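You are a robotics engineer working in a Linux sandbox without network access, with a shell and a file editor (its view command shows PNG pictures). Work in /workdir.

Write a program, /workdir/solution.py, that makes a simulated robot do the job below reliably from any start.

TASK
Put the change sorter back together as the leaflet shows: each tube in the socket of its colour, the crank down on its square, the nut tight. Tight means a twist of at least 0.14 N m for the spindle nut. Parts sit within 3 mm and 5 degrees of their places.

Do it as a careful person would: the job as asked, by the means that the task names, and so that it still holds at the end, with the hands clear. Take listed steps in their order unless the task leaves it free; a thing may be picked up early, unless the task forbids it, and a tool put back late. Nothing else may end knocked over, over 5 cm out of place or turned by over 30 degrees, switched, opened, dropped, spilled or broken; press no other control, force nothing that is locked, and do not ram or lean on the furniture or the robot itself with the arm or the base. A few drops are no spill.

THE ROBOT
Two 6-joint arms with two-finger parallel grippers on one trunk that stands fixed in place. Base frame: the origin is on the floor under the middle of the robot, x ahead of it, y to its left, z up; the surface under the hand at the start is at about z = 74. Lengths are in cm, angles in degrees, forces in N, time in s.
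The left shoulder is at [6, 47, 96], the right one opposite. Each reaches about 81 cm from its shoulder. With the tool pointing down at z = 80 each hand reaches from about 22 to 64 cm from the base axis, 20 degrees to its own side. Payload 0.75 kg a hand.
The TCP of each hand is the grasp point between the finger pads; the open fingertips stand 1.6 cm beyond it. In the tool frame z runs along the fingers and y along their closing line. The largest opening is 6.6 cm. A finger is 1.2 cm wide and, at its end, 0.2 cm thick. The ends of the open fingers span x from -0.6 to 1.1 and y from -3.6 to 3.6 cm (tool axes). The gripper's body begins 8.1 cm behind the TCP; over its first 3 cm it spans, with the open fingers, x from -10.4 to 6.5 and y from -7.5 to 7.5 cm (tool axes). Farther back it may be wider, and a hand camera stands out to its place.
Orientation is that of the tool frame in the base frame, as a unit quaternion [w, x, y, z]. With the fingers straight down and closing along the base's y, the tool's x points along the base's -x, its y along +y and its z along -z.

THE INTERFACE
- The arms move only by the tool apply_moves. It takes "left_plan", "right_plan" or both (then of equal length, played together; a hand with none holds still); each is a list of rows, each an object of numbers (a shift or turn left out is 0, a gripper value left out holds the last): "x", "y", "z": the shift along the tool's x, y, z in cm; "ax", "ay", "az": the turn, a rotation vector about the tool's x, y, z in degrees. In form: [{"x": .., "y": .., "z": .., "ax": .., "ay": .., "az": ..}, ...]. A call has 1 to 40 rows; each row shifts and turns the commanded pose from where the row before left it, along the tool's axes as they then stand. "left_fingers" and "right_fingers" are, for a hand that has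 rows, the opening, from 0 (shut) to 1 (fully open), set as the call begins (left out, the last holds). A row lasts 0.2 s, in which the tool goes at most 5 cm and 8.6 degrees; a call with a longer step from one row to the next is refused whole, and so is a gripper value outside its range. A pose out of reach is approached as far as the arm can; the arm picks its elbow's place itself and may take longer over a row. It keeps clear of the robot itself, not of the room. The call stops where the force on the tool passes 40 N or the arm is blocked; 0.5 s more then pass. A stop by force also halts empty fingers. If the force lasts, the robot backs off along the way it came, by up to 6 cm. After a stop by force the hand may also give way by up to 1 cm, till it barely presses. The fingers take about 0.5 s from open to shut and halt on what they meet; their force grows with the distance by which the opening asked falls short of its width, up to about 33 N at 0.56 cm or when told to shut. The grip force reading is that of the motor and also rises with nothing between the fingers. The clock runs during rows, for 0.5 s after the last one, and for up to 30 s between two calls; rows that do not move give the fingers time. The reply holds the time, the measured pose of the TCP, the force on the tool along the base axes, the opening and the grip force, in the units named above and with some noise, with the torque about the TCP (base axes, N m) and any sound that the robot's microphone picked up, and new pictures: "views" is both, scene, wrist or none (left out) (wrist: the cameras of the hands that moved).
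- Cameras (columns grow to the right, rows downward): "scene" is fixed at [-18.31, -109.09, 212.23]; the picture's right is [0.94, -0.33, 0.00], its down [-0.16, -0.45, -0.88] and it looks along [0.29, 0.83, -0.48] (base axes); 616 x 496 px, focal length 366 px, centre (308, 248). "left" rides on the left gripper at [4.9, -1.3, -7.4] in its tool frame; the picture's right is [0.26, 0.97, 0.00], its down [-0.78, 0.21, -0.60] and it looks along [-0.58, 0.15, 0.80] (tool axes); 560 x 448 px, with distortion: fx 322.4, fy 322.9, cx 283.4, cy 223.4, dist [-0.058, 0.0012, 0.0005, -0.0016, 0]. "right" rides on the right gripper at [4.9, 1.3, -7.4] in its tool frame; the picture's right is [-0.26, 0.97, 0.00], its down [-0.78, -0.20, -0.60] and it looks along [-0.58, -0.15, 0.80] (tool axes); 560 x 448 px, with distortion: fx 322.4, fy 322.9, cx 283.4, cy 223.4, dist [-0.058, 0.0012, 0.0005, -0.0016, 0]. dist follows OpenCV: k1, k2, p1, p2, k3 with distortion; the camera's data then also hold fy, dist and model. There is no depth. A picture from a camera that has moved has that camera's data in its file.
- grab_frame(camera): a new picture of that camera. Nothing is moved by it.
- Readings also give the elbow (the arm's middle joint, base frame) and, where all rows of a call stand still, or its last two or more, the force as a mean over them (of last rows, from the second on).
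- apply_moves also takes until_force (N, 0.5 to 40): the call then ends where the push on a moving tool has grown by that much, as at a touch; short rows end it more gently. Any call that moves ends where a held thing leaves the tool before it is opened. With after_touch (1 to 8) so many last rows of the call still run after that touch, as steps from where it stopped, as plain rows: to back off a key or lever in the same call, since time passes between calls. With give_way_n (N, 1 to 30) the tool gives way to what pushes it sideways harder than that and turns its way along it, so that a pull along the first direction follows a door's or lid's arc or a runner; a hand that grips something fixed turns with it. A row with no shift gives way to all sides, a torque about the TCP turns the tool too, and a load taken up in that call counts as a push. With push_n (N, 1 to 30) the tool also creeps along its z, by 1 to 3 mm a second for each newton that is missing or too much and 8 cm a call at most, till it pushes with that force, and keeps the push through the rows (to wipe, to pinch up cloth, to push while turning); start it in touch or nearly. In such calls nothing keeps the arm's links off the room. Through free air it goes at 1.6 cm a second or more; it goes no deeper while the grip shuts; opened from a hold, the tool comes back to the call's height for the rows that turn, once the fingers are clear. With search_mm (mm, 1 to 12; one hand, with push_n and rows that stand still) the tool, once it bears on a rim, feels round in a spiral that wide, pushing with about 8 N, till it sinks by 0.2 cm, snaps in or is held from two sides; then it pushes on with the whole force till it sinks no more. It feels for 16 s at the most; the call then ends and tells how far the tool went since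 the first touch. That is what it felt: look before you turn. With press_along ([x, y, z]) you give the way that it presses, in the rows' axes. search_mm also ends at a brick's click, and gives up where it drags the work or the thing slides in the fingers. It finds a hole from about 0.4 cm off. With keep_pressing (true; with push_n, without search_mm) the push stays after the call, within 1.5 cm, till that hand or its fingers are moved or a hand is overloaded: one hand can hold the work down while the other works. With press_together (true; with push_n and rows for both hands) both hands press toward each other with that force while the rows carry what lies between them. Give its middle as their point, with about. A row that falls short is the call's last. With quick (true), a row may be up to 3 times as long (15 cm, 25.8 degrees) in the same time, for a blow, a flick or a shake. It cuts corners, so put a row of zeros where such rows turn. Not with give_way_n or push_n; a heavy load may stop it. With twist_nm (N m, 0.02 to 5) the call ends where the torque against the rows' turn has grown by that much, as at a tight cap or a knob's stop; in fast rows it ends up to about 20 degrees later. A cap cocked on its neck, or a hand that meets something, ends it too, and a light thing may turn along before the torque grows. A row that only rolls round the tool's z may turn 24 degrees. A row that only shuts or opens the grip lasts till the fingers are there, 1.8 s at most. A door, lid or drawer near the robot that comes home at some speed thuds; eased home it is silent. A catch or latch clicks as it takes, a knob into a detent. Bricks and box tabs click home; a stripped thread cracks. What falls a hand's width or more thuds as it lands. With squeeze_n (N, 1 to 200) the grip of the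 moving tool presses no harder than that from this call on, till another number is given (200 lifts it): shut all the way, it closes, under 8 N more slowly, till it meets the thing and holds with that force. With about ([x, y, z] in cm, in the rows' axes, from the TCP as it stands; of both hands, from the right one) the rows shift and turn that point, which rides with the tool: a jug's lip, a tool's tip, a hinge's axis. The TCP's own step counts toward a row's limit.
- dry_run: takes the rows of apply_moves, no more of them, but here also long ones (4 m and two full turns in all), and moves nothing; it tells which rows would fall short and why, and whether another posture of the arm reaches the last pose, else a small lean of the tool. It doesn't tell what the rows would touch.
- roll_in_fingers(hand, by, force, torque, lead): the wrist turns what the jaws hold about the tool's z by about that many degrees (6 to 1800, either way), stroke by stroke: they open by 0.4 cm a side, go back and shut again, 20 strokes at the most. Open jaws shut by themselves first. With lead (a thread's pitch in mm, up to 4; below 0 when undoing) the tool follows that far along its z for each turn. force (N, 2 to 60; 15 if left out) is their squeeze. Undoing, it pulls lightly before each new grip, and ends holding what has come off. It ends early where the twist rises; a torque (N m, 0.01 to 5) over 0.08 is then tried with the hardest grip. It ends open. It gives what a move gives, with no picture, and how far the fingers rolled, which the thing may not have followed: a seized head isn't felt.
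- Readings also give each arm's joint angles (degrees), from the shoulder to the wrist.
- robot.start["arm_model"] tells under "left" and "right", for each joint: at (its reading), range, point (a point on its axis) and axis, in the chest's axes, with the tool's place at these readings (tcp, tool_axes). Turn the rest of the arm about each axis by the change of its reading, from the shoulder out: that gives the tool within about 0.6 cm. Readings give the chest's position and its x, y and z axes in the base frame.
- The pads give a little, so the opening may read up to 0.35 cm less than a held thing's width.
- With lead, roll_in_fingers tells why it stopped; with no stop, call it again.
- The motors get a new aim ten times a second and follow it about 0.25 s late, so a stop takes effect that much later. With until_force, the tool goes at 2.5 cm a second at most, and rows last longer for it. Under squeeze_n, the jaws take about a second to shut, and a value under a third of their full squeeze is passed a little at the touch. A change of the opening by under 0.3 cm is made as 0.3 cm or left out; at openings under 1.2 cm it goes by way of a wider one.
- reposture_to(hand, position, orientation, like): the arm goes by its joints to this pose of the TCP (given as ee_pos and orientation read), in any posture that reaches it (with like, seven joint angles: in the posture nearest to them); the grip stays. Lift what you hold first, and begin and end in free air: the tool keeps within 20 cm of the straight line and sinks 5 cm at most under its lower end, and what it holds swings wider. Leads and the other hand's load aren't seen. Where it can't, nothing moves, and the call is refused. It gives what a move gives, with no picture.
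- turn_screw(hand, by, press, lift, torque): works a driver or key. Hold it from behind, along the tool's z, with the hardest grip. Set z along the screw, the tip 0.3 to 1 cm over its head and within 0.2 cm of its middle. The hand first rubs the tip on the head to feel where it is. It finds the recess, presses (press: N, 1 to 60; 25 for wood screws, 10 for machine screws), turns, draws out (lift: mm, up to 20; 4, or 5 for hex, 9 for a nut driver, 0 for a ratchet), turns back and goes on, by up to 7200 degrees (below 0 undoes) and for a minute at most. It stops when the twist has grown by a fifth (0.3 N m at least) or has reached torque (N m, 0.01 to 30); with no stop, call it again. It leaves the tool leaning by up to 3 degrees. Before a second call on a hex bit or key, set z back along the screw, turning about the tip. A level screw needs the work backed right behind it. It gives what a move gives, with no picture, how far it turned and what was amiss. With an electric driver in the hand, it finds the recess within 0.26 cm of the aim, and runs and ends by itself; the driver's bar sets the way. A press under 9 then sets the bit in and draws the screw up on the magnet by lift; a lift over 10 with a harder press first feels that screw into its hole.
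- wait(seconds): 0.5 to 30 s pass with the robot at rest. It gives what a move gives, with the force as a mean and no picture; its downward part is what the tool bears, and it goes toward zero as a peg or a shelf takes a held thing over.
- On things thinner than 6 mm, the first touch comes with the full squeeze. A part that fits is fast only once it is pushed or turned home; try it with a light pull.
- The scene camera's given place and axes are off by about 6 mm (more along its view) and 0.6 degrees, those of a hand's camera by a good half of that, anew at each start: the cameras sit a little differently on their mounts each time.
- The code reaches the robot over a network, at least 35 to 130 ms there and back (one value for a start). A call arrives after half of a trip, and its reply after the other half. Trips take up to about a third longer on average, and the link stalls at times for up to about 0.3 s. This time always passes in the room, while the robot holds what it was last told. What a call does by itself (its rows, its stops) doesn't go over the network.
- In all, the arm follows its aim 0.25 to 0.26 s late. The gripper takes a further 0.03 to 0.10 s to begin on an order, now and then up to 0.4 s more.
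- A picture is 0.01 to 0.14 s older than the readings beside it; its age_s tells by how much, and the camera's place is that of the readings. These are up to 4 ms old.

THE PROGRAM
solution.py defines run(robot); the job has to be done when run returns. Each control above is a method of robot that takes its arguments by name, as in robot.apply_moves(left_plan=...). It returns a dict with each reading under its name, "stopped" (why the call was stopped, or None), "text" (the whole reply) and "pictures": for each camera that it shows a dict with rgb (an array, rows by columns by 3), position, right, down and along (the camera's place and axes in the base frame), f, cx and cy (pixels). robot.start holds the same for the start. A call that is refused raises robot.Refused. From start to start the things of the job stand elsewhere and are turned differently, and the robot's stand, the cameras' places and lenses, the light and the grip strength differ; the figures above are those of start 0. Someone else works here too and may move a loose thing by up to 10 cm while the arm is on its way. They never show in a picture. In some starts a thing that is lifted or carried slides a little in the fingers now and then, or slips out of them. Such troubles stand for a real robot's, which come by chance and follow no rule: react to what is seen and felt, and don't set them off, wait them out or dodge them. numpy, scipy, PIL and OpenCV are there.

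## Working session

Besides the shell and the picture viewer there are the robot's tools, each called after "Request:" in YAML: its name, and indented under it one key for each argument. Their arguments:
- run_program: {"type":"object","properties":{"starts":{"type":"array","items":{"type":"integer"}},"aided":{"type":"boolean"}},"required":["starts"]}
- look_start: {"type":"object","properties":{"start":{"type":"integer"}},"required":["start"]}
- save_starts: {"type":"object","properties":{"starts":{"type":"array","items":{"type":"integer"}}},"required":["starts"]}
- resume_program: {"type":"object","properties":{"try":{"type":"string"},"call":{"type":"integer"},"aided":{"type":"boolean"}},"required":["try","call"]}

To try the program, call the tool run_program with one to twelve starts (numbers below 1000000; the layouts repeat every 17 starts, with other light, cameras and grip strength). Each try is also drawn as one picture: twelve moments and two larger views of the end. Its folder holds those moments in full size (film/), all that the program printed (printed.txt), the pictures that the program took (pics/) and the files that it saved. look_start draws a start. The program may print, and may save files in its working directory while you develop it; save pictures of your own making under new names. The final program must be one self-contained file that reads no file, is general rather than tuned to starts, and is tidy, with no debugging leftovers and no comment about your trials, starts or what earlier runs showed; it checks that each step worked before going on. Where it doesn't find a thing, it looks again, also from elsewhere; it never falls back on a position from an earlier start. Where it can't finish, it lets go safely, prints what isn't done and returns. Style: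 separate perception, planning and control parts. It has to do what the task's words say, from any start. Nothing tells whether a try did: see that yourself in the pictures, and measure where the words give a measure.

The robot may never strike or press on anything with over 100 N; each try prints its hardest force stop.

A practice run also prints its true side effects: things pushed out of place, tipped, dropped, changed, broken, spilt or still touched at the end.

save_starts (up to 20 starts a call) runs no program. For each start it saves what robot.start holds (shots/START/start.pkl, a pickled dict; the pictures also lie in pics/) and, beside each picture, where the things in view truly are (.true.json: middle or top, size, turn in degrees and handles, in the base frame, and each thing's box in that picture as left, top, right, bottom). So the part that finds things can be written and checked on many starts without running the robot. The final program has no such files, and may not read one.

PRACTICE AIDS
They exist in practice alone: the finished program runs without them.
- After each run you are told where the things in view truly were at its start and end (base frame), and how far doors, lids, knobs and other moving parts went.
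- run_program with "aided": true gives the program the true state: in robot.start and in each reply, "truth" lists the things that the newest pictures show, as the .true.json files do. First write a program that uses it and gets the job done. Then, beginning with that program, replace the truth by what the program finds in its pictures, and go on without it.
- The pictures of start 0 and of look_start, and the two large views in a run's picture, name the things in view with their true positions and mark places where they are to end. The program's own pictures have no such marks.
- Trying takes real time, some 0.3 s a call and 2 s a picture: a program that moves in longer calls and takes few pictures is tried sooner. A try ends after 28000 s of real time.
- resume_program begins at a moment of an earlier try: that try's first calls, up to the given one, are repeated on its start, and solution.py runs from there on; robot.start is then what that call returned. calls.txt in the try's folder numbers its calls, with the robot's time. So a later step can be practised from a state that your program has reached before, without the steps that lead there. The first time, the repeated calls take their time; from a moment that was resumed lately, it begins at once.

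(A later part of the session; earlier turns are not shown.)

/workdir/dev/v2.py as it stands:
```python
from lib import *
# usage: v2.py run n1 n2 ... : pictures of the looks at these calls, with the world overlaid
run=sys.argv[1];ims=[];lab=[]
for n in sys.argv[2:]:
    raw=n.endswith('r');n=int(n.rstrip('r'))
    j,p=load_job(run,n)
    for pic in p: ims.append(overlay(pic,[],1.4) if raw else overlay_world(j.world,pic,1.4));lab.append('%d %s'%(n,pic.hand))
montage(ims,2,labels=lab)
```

```bash
cd /workdir/dev; python3 v2.py 059_start409 230 236 242; awk '$1>=219 && $1<=300' ../runs/059_start409/looks.txt | cut -c1-300
```

```text
221 r:rail 0.24/0.50/0.88
224 l:base 0.78/0.63/0.76 l:rail 0.89/0.31/0.00! l:dime 0.84/0.87/0.62 l:penn 0.39/0.76/0.97 l:shie 0.17/0.73/0.76 l:nut 1.00/0.78/1.00 l:cran 0.88/0.69/1.00 r:bowl 0.99/0.68/0.96 r:rail 0.23/0.54/0.89
226 l:base 0.79/0.64/0.74 l:rail 0.90/0.33/0.66! l:dime 0.84/0.87/0.53 l:penn 0.39/0.80/0.94 l:shie 0.17/0.72/0.75 l:nut 1.00/0.79/1.00 l:cran 0.88/0.69/1.00 r:bowl 0.91/0.66/0.97 r:rail 0.23/0.57/0.89
230 l:base 0.72/0.64/0.74 l:rail 0.59/0.45/0.63 l:dime 0.84/0.87/0.52 l:penn 0.39/0.78/0.95 l:nut 1.00/0.82/1.00 l:cran 0.88/0.70/1.00 r:bowl 0.87/0.64/0.98 r:rail 0.25/0.46/0.95
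232 l:base 0.76/0.64/0.74 l:rail 0.89/0.37/0.53! l:dime 0.84/0.87/0.60 l:penn 0.39/0.75/0.92 l:shie 0.17/0.73/0.74 l:nut 1.00/0.81/1.00 l:cran 0.88/0.70/1.00 r:bowl 0.91/0.67/0.97 r:rail 0.25/0.44/1.00
236 l:base 0.72/0.66/0.74 l:rail 0.73/0.36/0.63! l:dime 0.84/0.87/0.54 l:penn 0.39/0.81/0.94 l:nut 1.00/0.82/1.00 l:cran 0.88/0.71/1.00 r:bowl 0.84/0.63/0.97 r:rail 0.27/0.45/0.93
238 l:base 0.76/0.65/0.73 l:rail 0.90/0.37/0.62! l:dime 0.84/0.88/0.58 l:penn 0.39/0.80/0.97 l:shie 0.17/0.72/0.74 l:nut 1.00/0.83/1.00 l:cran 0.88/0.71/1.00 r:bowl 0.87/0.66/0.98 r:rail 0.27/0.42/0.94
242 l:base 0.71/0.64/0.74 l:rail 0.65/0.39/0.40! l:dime 0.84/0.87/0.50 l:penn 0.38/0.79/0.96 l:nut 1.00/0.81/1.00 l:cran 0.88/0.71/1.00 r:bowl 0.81/0.63/0.97 r:rail 0.31/0.45/0.87
244 l:base 0.77/0.65/0.73 l:rail 0.89/0.37/0.50! l:dime 0.84/0.89/0.58 l:penn 0.38/0.77/0.97 l:shie 0.17/0.72/0.68 l:nut 1.00/0.79/1.00 l:cran 0.88/0.71/1.00 r:bowl 0.80/0.66/0.97 r:rail 0.31/0.43/0.91
248 l:base 0.73/0.65/0.74 l:rail 0.73/0.41/0.59! l:dime 0.84/0.88/0.56 l:penn 0.38/0.77/0.96 l:shie 0.17/0.72/0.63 l:nut 1.00/0.79/1.00 l:cran 0.88/0.70/1.00 r:bowl 0.60/0.60/0.95 r:rail 0.31/0.53/0.76
250 l:base 0.79/0.65/0.74 l:rail 0.90/0.37/0.60! l:dime 0.84/0.89/0.56 l:penn 0.38/0.80/0.99 l:shie 0.17/0.72/0.70 l:nut 1.00/0.78/1.00 l:cran 0.88/0.70/1.00 r:bowl 0.53/0.61/0.93 r:rail 0.31/0.52/0.69
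254 l:base 0.72/0.65/0.75 l:rail 0.67/0.40/0.27! l:dime 0.84/0.87/0.54 l:penn 0.38/0.73/0.87 l:nut 1.00/0.79/1.00 l:cran 0.88/0.71/1.00 r:bowl 0.61/0.61/0.96 r:rail 0.36/0.51/0.56
256 l:base 0.77/0.65/0.76 l:rail 0.86/0.39/0.48! l:dime 0.84/0.88/0.59 l:penn 0.38/0.78/0.97 l:shie 0.17/0.72/0.68 l:nut 1.00/0.79/1.00 l:cran 0.88/0.71/1.00 r:bowl 0.51/0.60/0.93 r:rail 0.36/0.48/0.60
260 l:base 0.72/0.65/0.76 l:rail 0.67/0.41/0.49! l:dime 0.84/0.87/0.54 l:penn 0.38/0.76/0.93 l:nut 1.00/0.77/1.00 l:cran 0.88/0.71/1.00 r:bowl 0.45/0.58/0.82 r:rail 0.42/0.51/0.57
262 l:base 0.77/0.66/0.78 l:rail 0.89/0.36/0.55! l:dime 0.84/0.88/0.59 l:penn 0.37/0.78/0.97 l:shie 0.17/0.74/0.68 l:nut 1.00/0.79/1.00 l:cran 0.88/0.71/1.00 r:bowl 0.41/0.55/0.67 r:rail 0.43/0.44/0.48!
265 l:base 0.72/0.64/0.77 l:rail 0.58/0.42/0.57! l:dime 0.84/0.87/0.51 l:penn 0.37/0.75/0.91 l:nut 1.00/0.79/1.00 l:cran 0.88/0.71/1.00 r:bowl 0.32/0.21/0.21! r:rail 0.60/0.46/0.87
267 l:base 0.77/0.65/0.77 l:rail 0.87/0.37/0.40! l:dime 0.84/0.87/0.57 l:penn 0.37/0.76/0.97 l:shie 0.17/0.72/0.68 l:nut 1.00/0.78/1.00 l:cran 0.88/0.70/1.00 r:bowl 0.27/0.10/0.00! r:rail 0.63/0.36/0.83!
271 l:base 0.73/0.66/0.77 l:rail 0.64/0.41/0.51! l:dime 0.84/0.86/0.41 l:penn 0.37/0.76/0.78 l:shie 0.17/0.71/0.64 l:nut 1.00/0.81/1.00 l:cran 0.88/0.71/1.00 r:bowl 0.25/0.11/0.10! r:rail 0.72/0.34/0.00!
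273 l:base 0.79/0.64/0.79 l:rail 0.85/0.37/0.42! l:dime 0.84/0.87/0.47 l:penn 0.37/0.74/0.85 l:shie 0.17/0.73/0.67 l:nut 1.00/0.80/1.00 l:cran 0.88/0.70/1.00 r:bowl 0.23/0.14/0.00! r:rail 0.69/0.28/0.46!
278 l:base 0.79/0.65/0.75 l:rail 0.89/0.35/0.39! l:dime 0.84/0.88/0.63 l:penn 0.37/0.73/0.98 l:shie 0.17/0.71/0.75 l:nut 1.00/0.78/1.00 l:cran 0.88/0.71/1.00 r:rail 0.69/0.33/0.26!
280 l:base 0.79/0.65/0.78 l:rail 0.88/0.45/0.40! l:dime 0.84/0.88/0.46 l:penn 0.37/0.74/0.90 l:shie 0.17/0.73/0.61 l:nut 1.00/0.79/1.00 l:cran 0.88/0.71/1.00 r:bowl 0.26/0.18/0.00! r:rail 0.73/0.30/0.00!
283 l:base 0.73/0.66/0.76 l:rail 0.66/0.46/0.49 l:dime 0.84/0.86/0.39 l:penn 0.37/0.75/0.78 l:shie 0.17/0.70/0.61 l:nut 1.00/0.78/1.00 l:cran 0.88/0.71/1.00 r:bowl 0.26/0.10/0.00! r:rail 0.72/0.35/0.00!
285 l:base 0.78/0.65/0.78 l:rail 0.86/0.42/0.42! l:dime 0.84/0.87/0.45 l:penn 0.37/0.75/0.94 l:shie 0.17/0.74/0.72 l:nut 1.00/0.79/1.00 l:cran 0.88/0.72/1.00 r:bowl 0.24/0.17/0.00! r:rail 0.76/0.40/0.00!
288 l:base 0.74/0.66/0.77 l:rail 0.79/0.42/0.48! l:dime 0.84/0.86/0.39 l:penn 0.37/0.76/0.89 l:shie 0.17/0.73/0.64 l:nut 1.00/0.78/1.00 l:cran 0.88/0.72/1.00 r:bowl 0.24/0.20/0.00! r:rail 0.76/0.34/0.00!
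290 l:base 0.79/0.65/0.78 l:rail 0.84/0.41/0.47! l:dime 0.84/0.85/0.43 l:penn 0.37/0.74/0.93 l:shie 0.17/0.74/0.63 l:nut 1.00/0.78/1.00 l:cran 0.88/0.71/1.00 r:bowl 0.23/0.15/0.00! r:rail 0.76/0.29/0.00!
294 l:base 0.75/0.66/0.77 l:rail 0.79/0.43/0.49! l:dime 0.84/0.87/0.42 l:penn 0.37/0.77/0.97 l:shie 0.17/0.73/0.64 l:nut 1.00/0.79/1.00 l:cran 0.88/0.71/1.00 r:bowl 0.24/0.19/0.00! r:rail 0.76/0.35/0.00!
296 l:base 0.79/0.65/0.78 l:rail 0.84/0.41/0.46! l:dime 0.84/0.86/0.45 l:penn 0.37/0.75/0.97 l:shie 0.17/0.73/0.72 l:nut 1.00/0.78/1.00 l:cran 0.88/0.71/1.00 r:bowl 0.20/0.14/0.00! r:rail 0.76/0.31/0.00!
300 l:base 0.75/0.65/0.75 l:rail 0.80/0.42/0.51! l:dime 0.84/0.86/0.40 l:penn 0.37/0.75/0.80 l:shie 0.17/0.73/0.69 l:nut 1.00/0.77/1.00 l:cran 0.88/0.70/1.00 r:bowl 0.24/0.18/0.00! r:rail 0.77/0.30/0.00!
```

View /workdir/v/a.png

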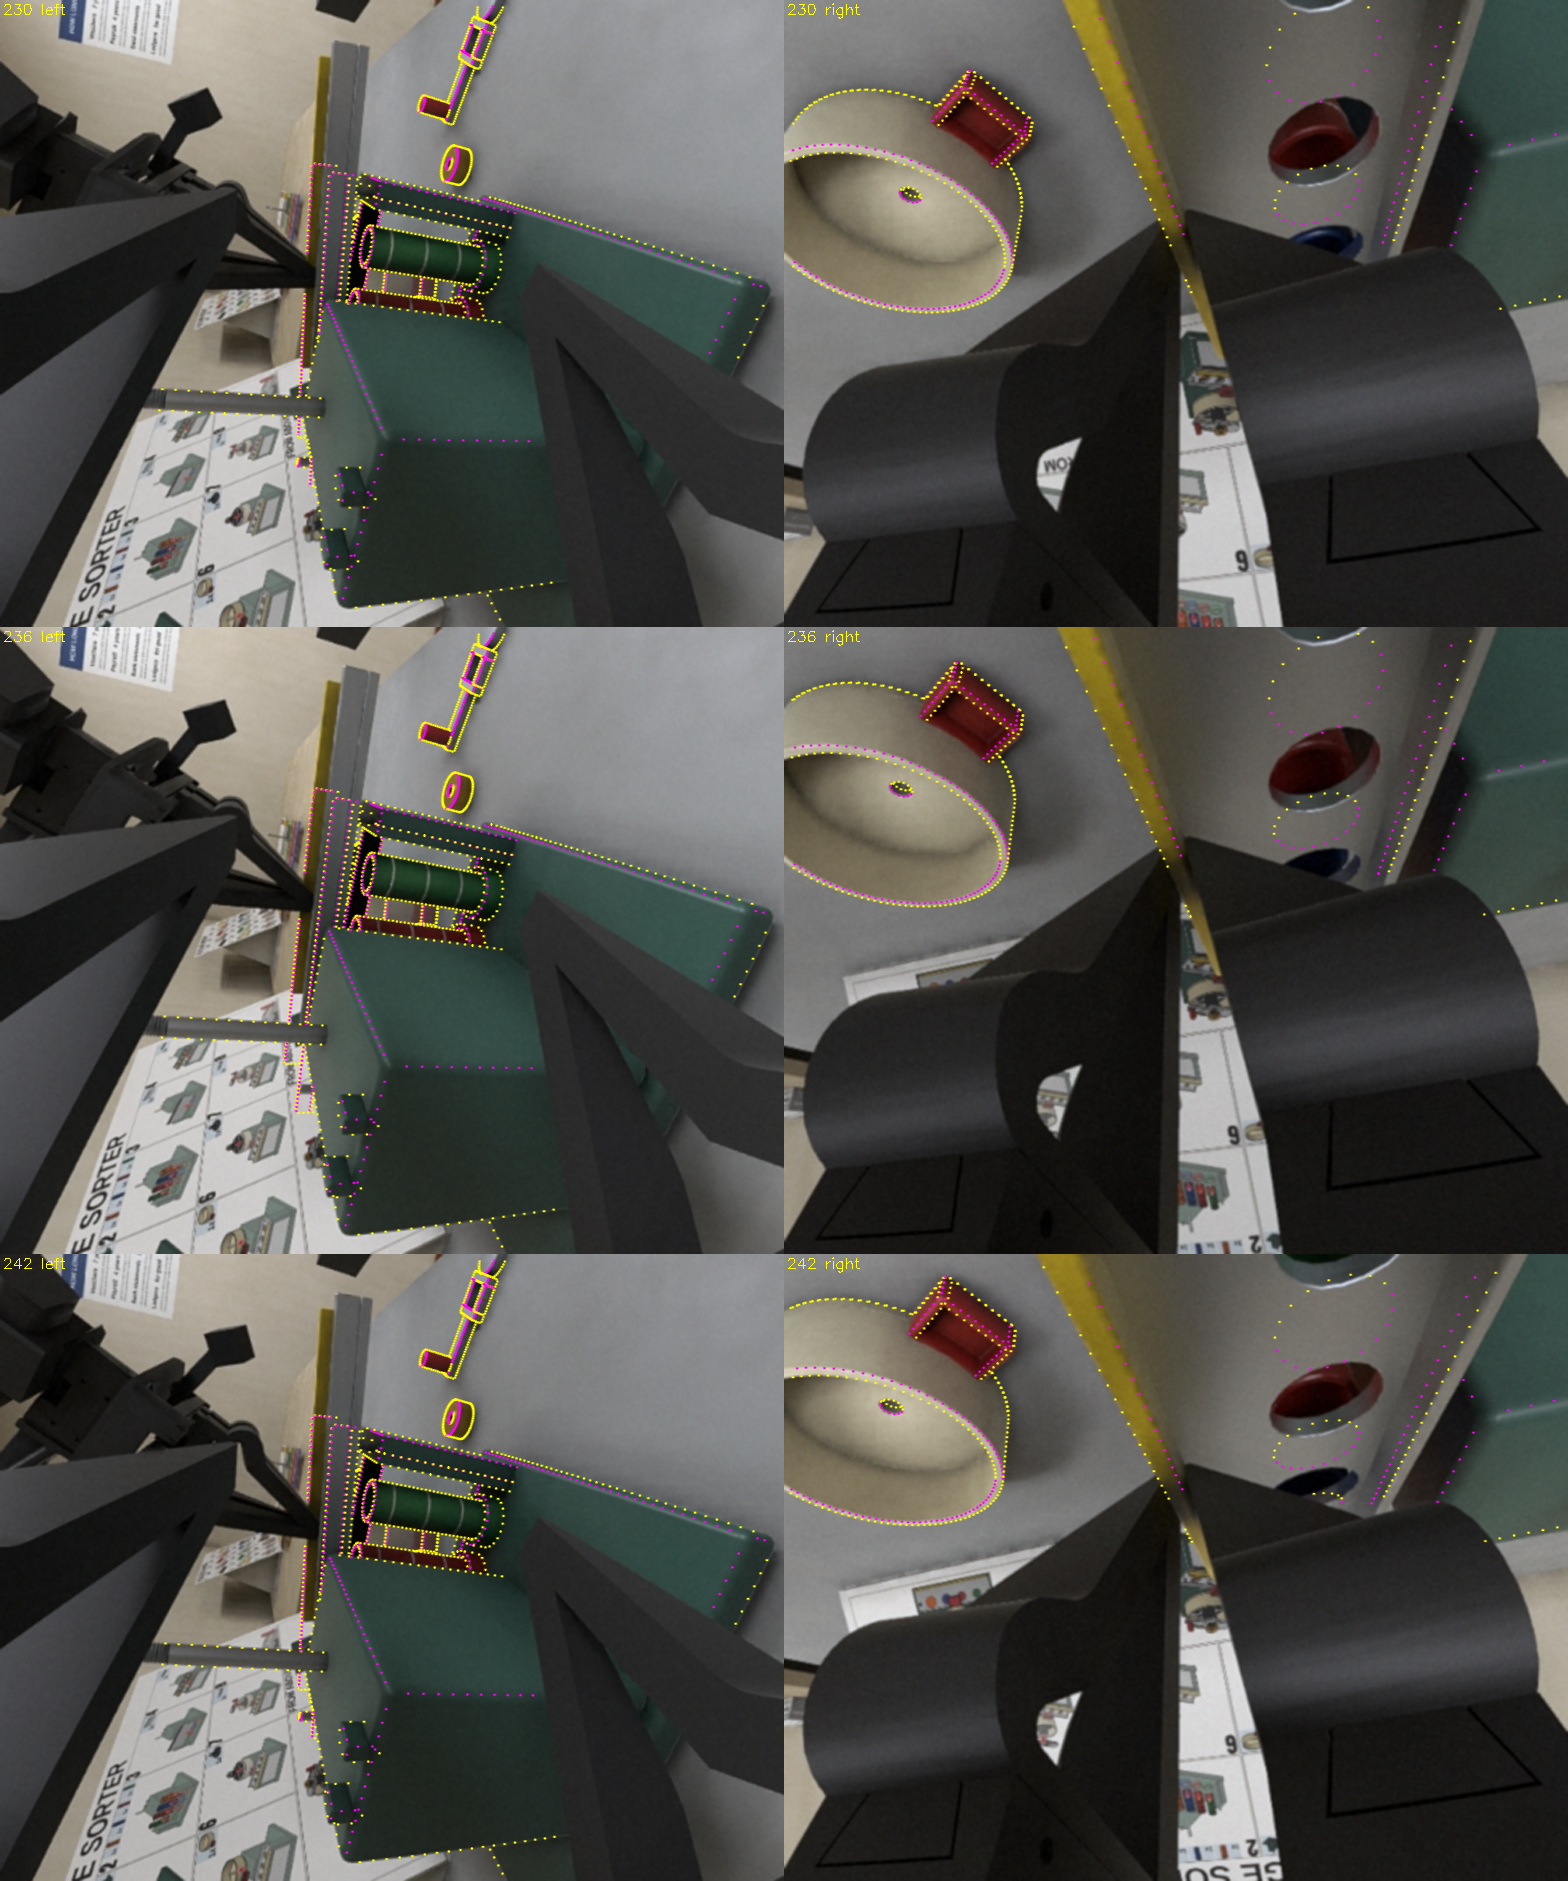

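```bash
cd /workdir/dev; awk '$1>=190 && $1<=222' ../runs/059_start409/looks.txt | cut -c1-300;  python3 v2.py 059_start409 $(awk '$1>=209 && $1<=222{print $1}' ../runs/059_start409/looks.txt)
```

```text
193 l:base 0.60/0.68/0.84 l:bowl 0.27/0.80/1.00 l:quar 0.58/0.84/0.97 l:dime 0.29/0.81/0.95 l:nick 0.59/0.76/0.82 l:penn 0.52/0.79/0.99 l:stan 0.15/0.75/0.93 l:shie 0.63/0.47/0.96 r:base 0.70/0.47/0.68 r:bowl 0.54/0.79/0.98 r:rail 0.85/0.62/0.97 r:quar 0.73/0.67/0.47 r:dime 0.48/0.55/0.21! r:nick 0.
195 l:rail 0.48/0.68/1.00 l:stan 0.86/0.69/0.99
197 l:rail 0.43/0.59/0.84 l:stan 0.86/0.72/0.99
202 l:rail 0.27/0.53/0.87 l:stan 0.14/0.71/1.00
204 l:rail 0.27/0.57/0.72 l:cran 0.21/0.79/1.00
206 l:rail 0.27/0.57/0.71 l:cran 0.22/0.77/1.00
210 l:base 0.19/0.57/0.93 l:disc 0.13/0.92/1.00 l:rail 0.49/0.67/0.98 l:cran 0.53/0.72/1.00
213 r:rail 0.51/0.50/0.62
215 r:rail 0.45/0.51/0.63
221 r:rail 0.24/0.50/0.88
```

View /workdir/v/a.png

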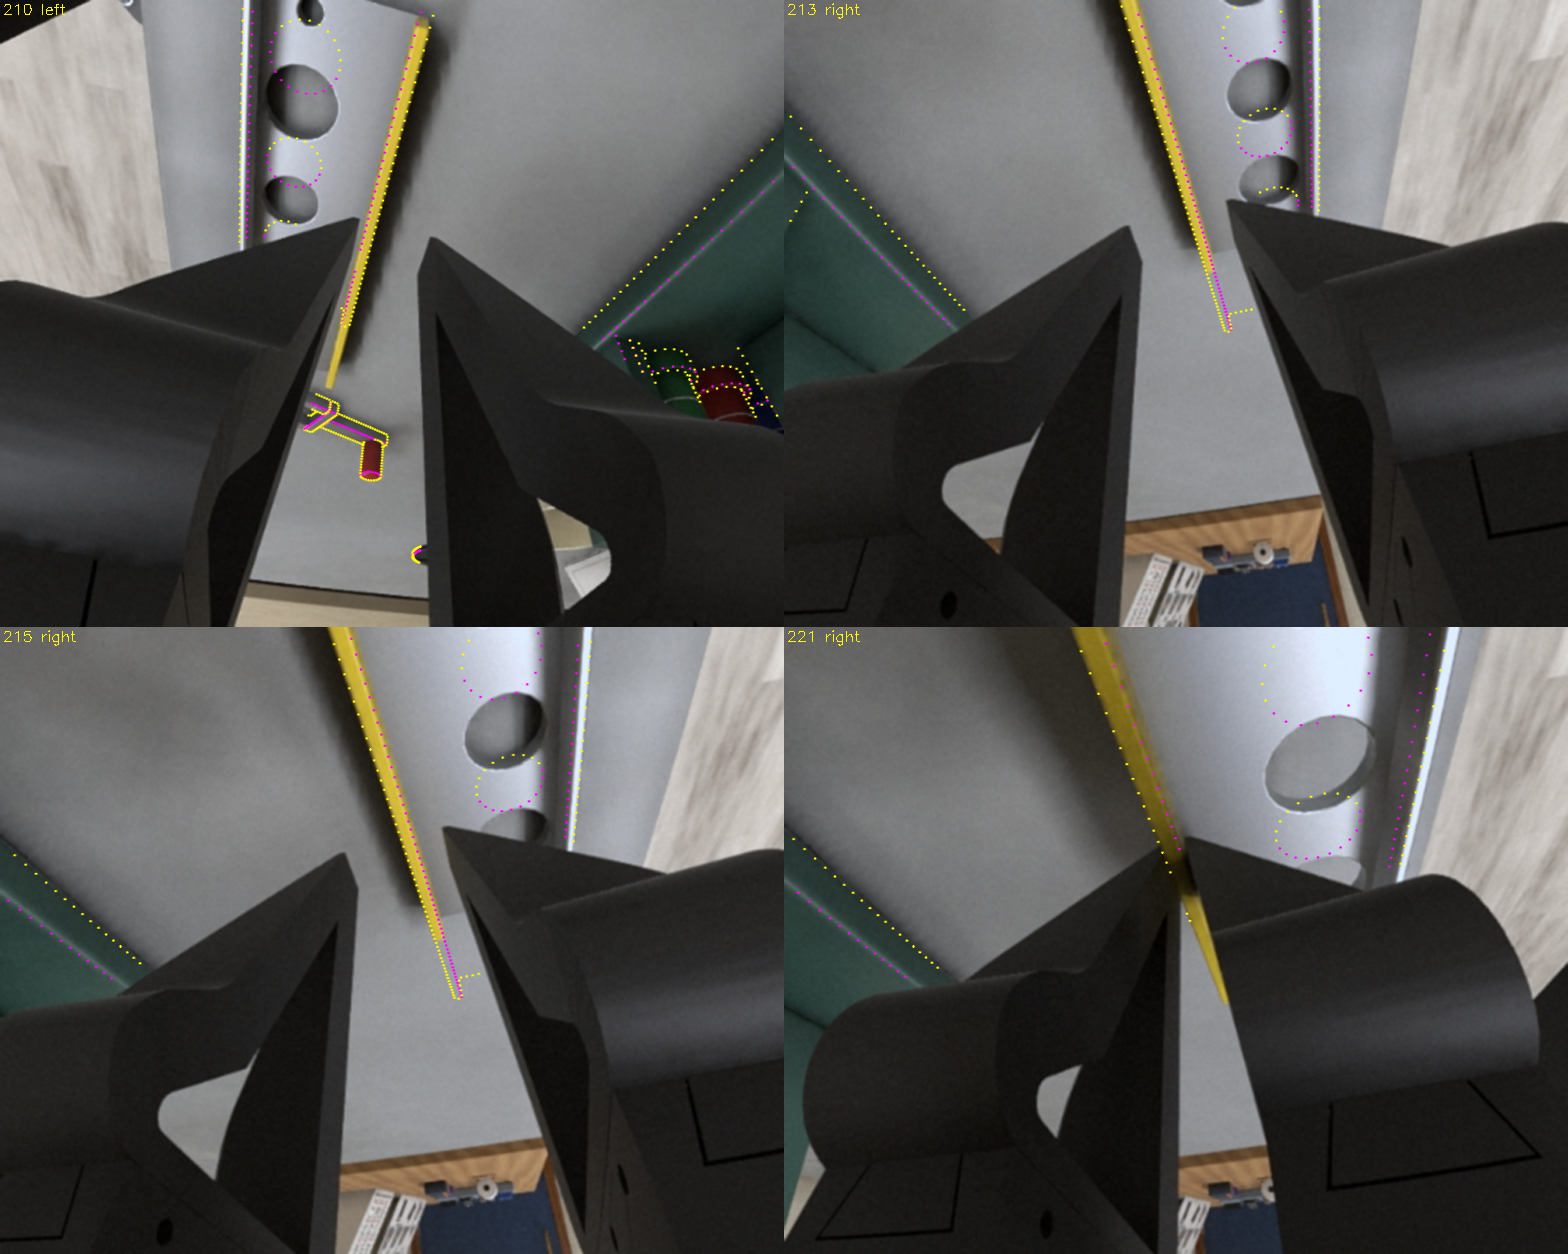

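```bash
cd /workdir; ls; wc -l src/*
```

```text
dev
pics
runs
shots
solution.py
src
src_old1
src_old10
src_old11
src_old12
src_old2
src_old3
src_old4
src_old5
src_old6
src_old7
src_old8
src_old9
start0
surveys
v
   223 src/a_geometry.py
   217 src/b_parts.py
   166 src/c_robot.py
   244 src/d_perception.py
   593 src/d_world.py
   432 src/e_planning.py
   120 src/f_control.py
   188 src/g_workbench.py
   202 src/h_delivery.py
   205 src/i_tightening.py
   370 src/j_assembly.py
  2960 total
run 039: crank play +-4.5..5.3 deg -> Centring step added; rec.pkl files >40MB were lost in a restart
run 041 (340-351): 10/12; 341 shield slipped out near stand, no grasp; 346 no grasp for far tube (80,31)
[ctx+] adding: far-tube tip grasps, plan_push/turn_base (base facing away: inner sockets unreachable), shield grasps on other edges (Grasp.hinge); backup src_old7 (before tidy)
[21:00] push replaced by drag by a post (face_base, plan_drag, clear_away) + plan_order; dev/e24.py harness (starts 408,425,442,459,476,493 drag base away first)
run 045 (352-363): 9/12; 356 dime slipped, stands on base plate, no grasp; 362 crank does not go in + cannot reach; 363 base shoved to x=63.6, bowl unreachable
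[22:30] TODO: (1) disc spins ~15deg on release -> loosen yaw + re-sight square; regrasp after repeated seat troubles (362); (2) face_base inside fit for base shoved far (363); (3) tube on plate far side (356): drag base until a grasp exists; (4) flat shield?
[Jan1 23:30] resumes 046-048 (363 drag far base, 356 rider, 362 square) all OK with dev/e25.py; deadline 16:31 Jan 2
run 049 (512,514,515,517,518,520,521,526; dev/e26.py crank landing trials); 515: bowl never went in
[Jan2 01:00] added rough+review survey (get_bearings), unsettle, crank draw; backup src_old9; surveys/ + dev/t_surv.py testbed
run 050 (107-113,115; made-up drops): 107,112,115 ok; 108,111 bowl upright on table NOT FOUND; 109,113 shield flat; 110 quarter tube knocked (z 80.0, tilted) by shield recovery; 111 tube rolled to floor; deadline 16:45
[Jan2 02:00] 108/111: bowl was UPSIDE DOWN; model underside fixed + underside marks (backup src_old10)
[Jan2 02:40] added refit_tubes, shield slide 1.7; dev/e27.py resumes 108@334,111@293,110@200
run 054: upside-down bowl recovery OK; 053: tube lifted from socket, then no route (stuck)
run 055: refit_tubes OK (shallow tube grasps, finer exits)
run 056 (364-375): 370,373,374,375 cut off (cause?), others look ok
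056: cut-offs = OOM (12 ran in parallel, 4 GB) -> reduce peak memory
[Jan2 05:35] 376 fixes in (is_borne, hints, askew, held cover); backup src_old12; run 058 = first FINAL build (388-399)
run 058 (388-399, FINAL build): 12/12 printed success, side effects none; verify 390, 392 pics
058 verified 12/12 (dev/final_058.py = that build; restore it if later work is unfinished). 059 = dev build 398 + 400-411
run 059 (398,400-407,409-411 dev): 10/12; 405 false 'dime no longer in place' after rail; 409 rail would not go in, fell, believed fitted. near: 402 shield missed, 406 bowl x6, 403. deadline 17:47
```

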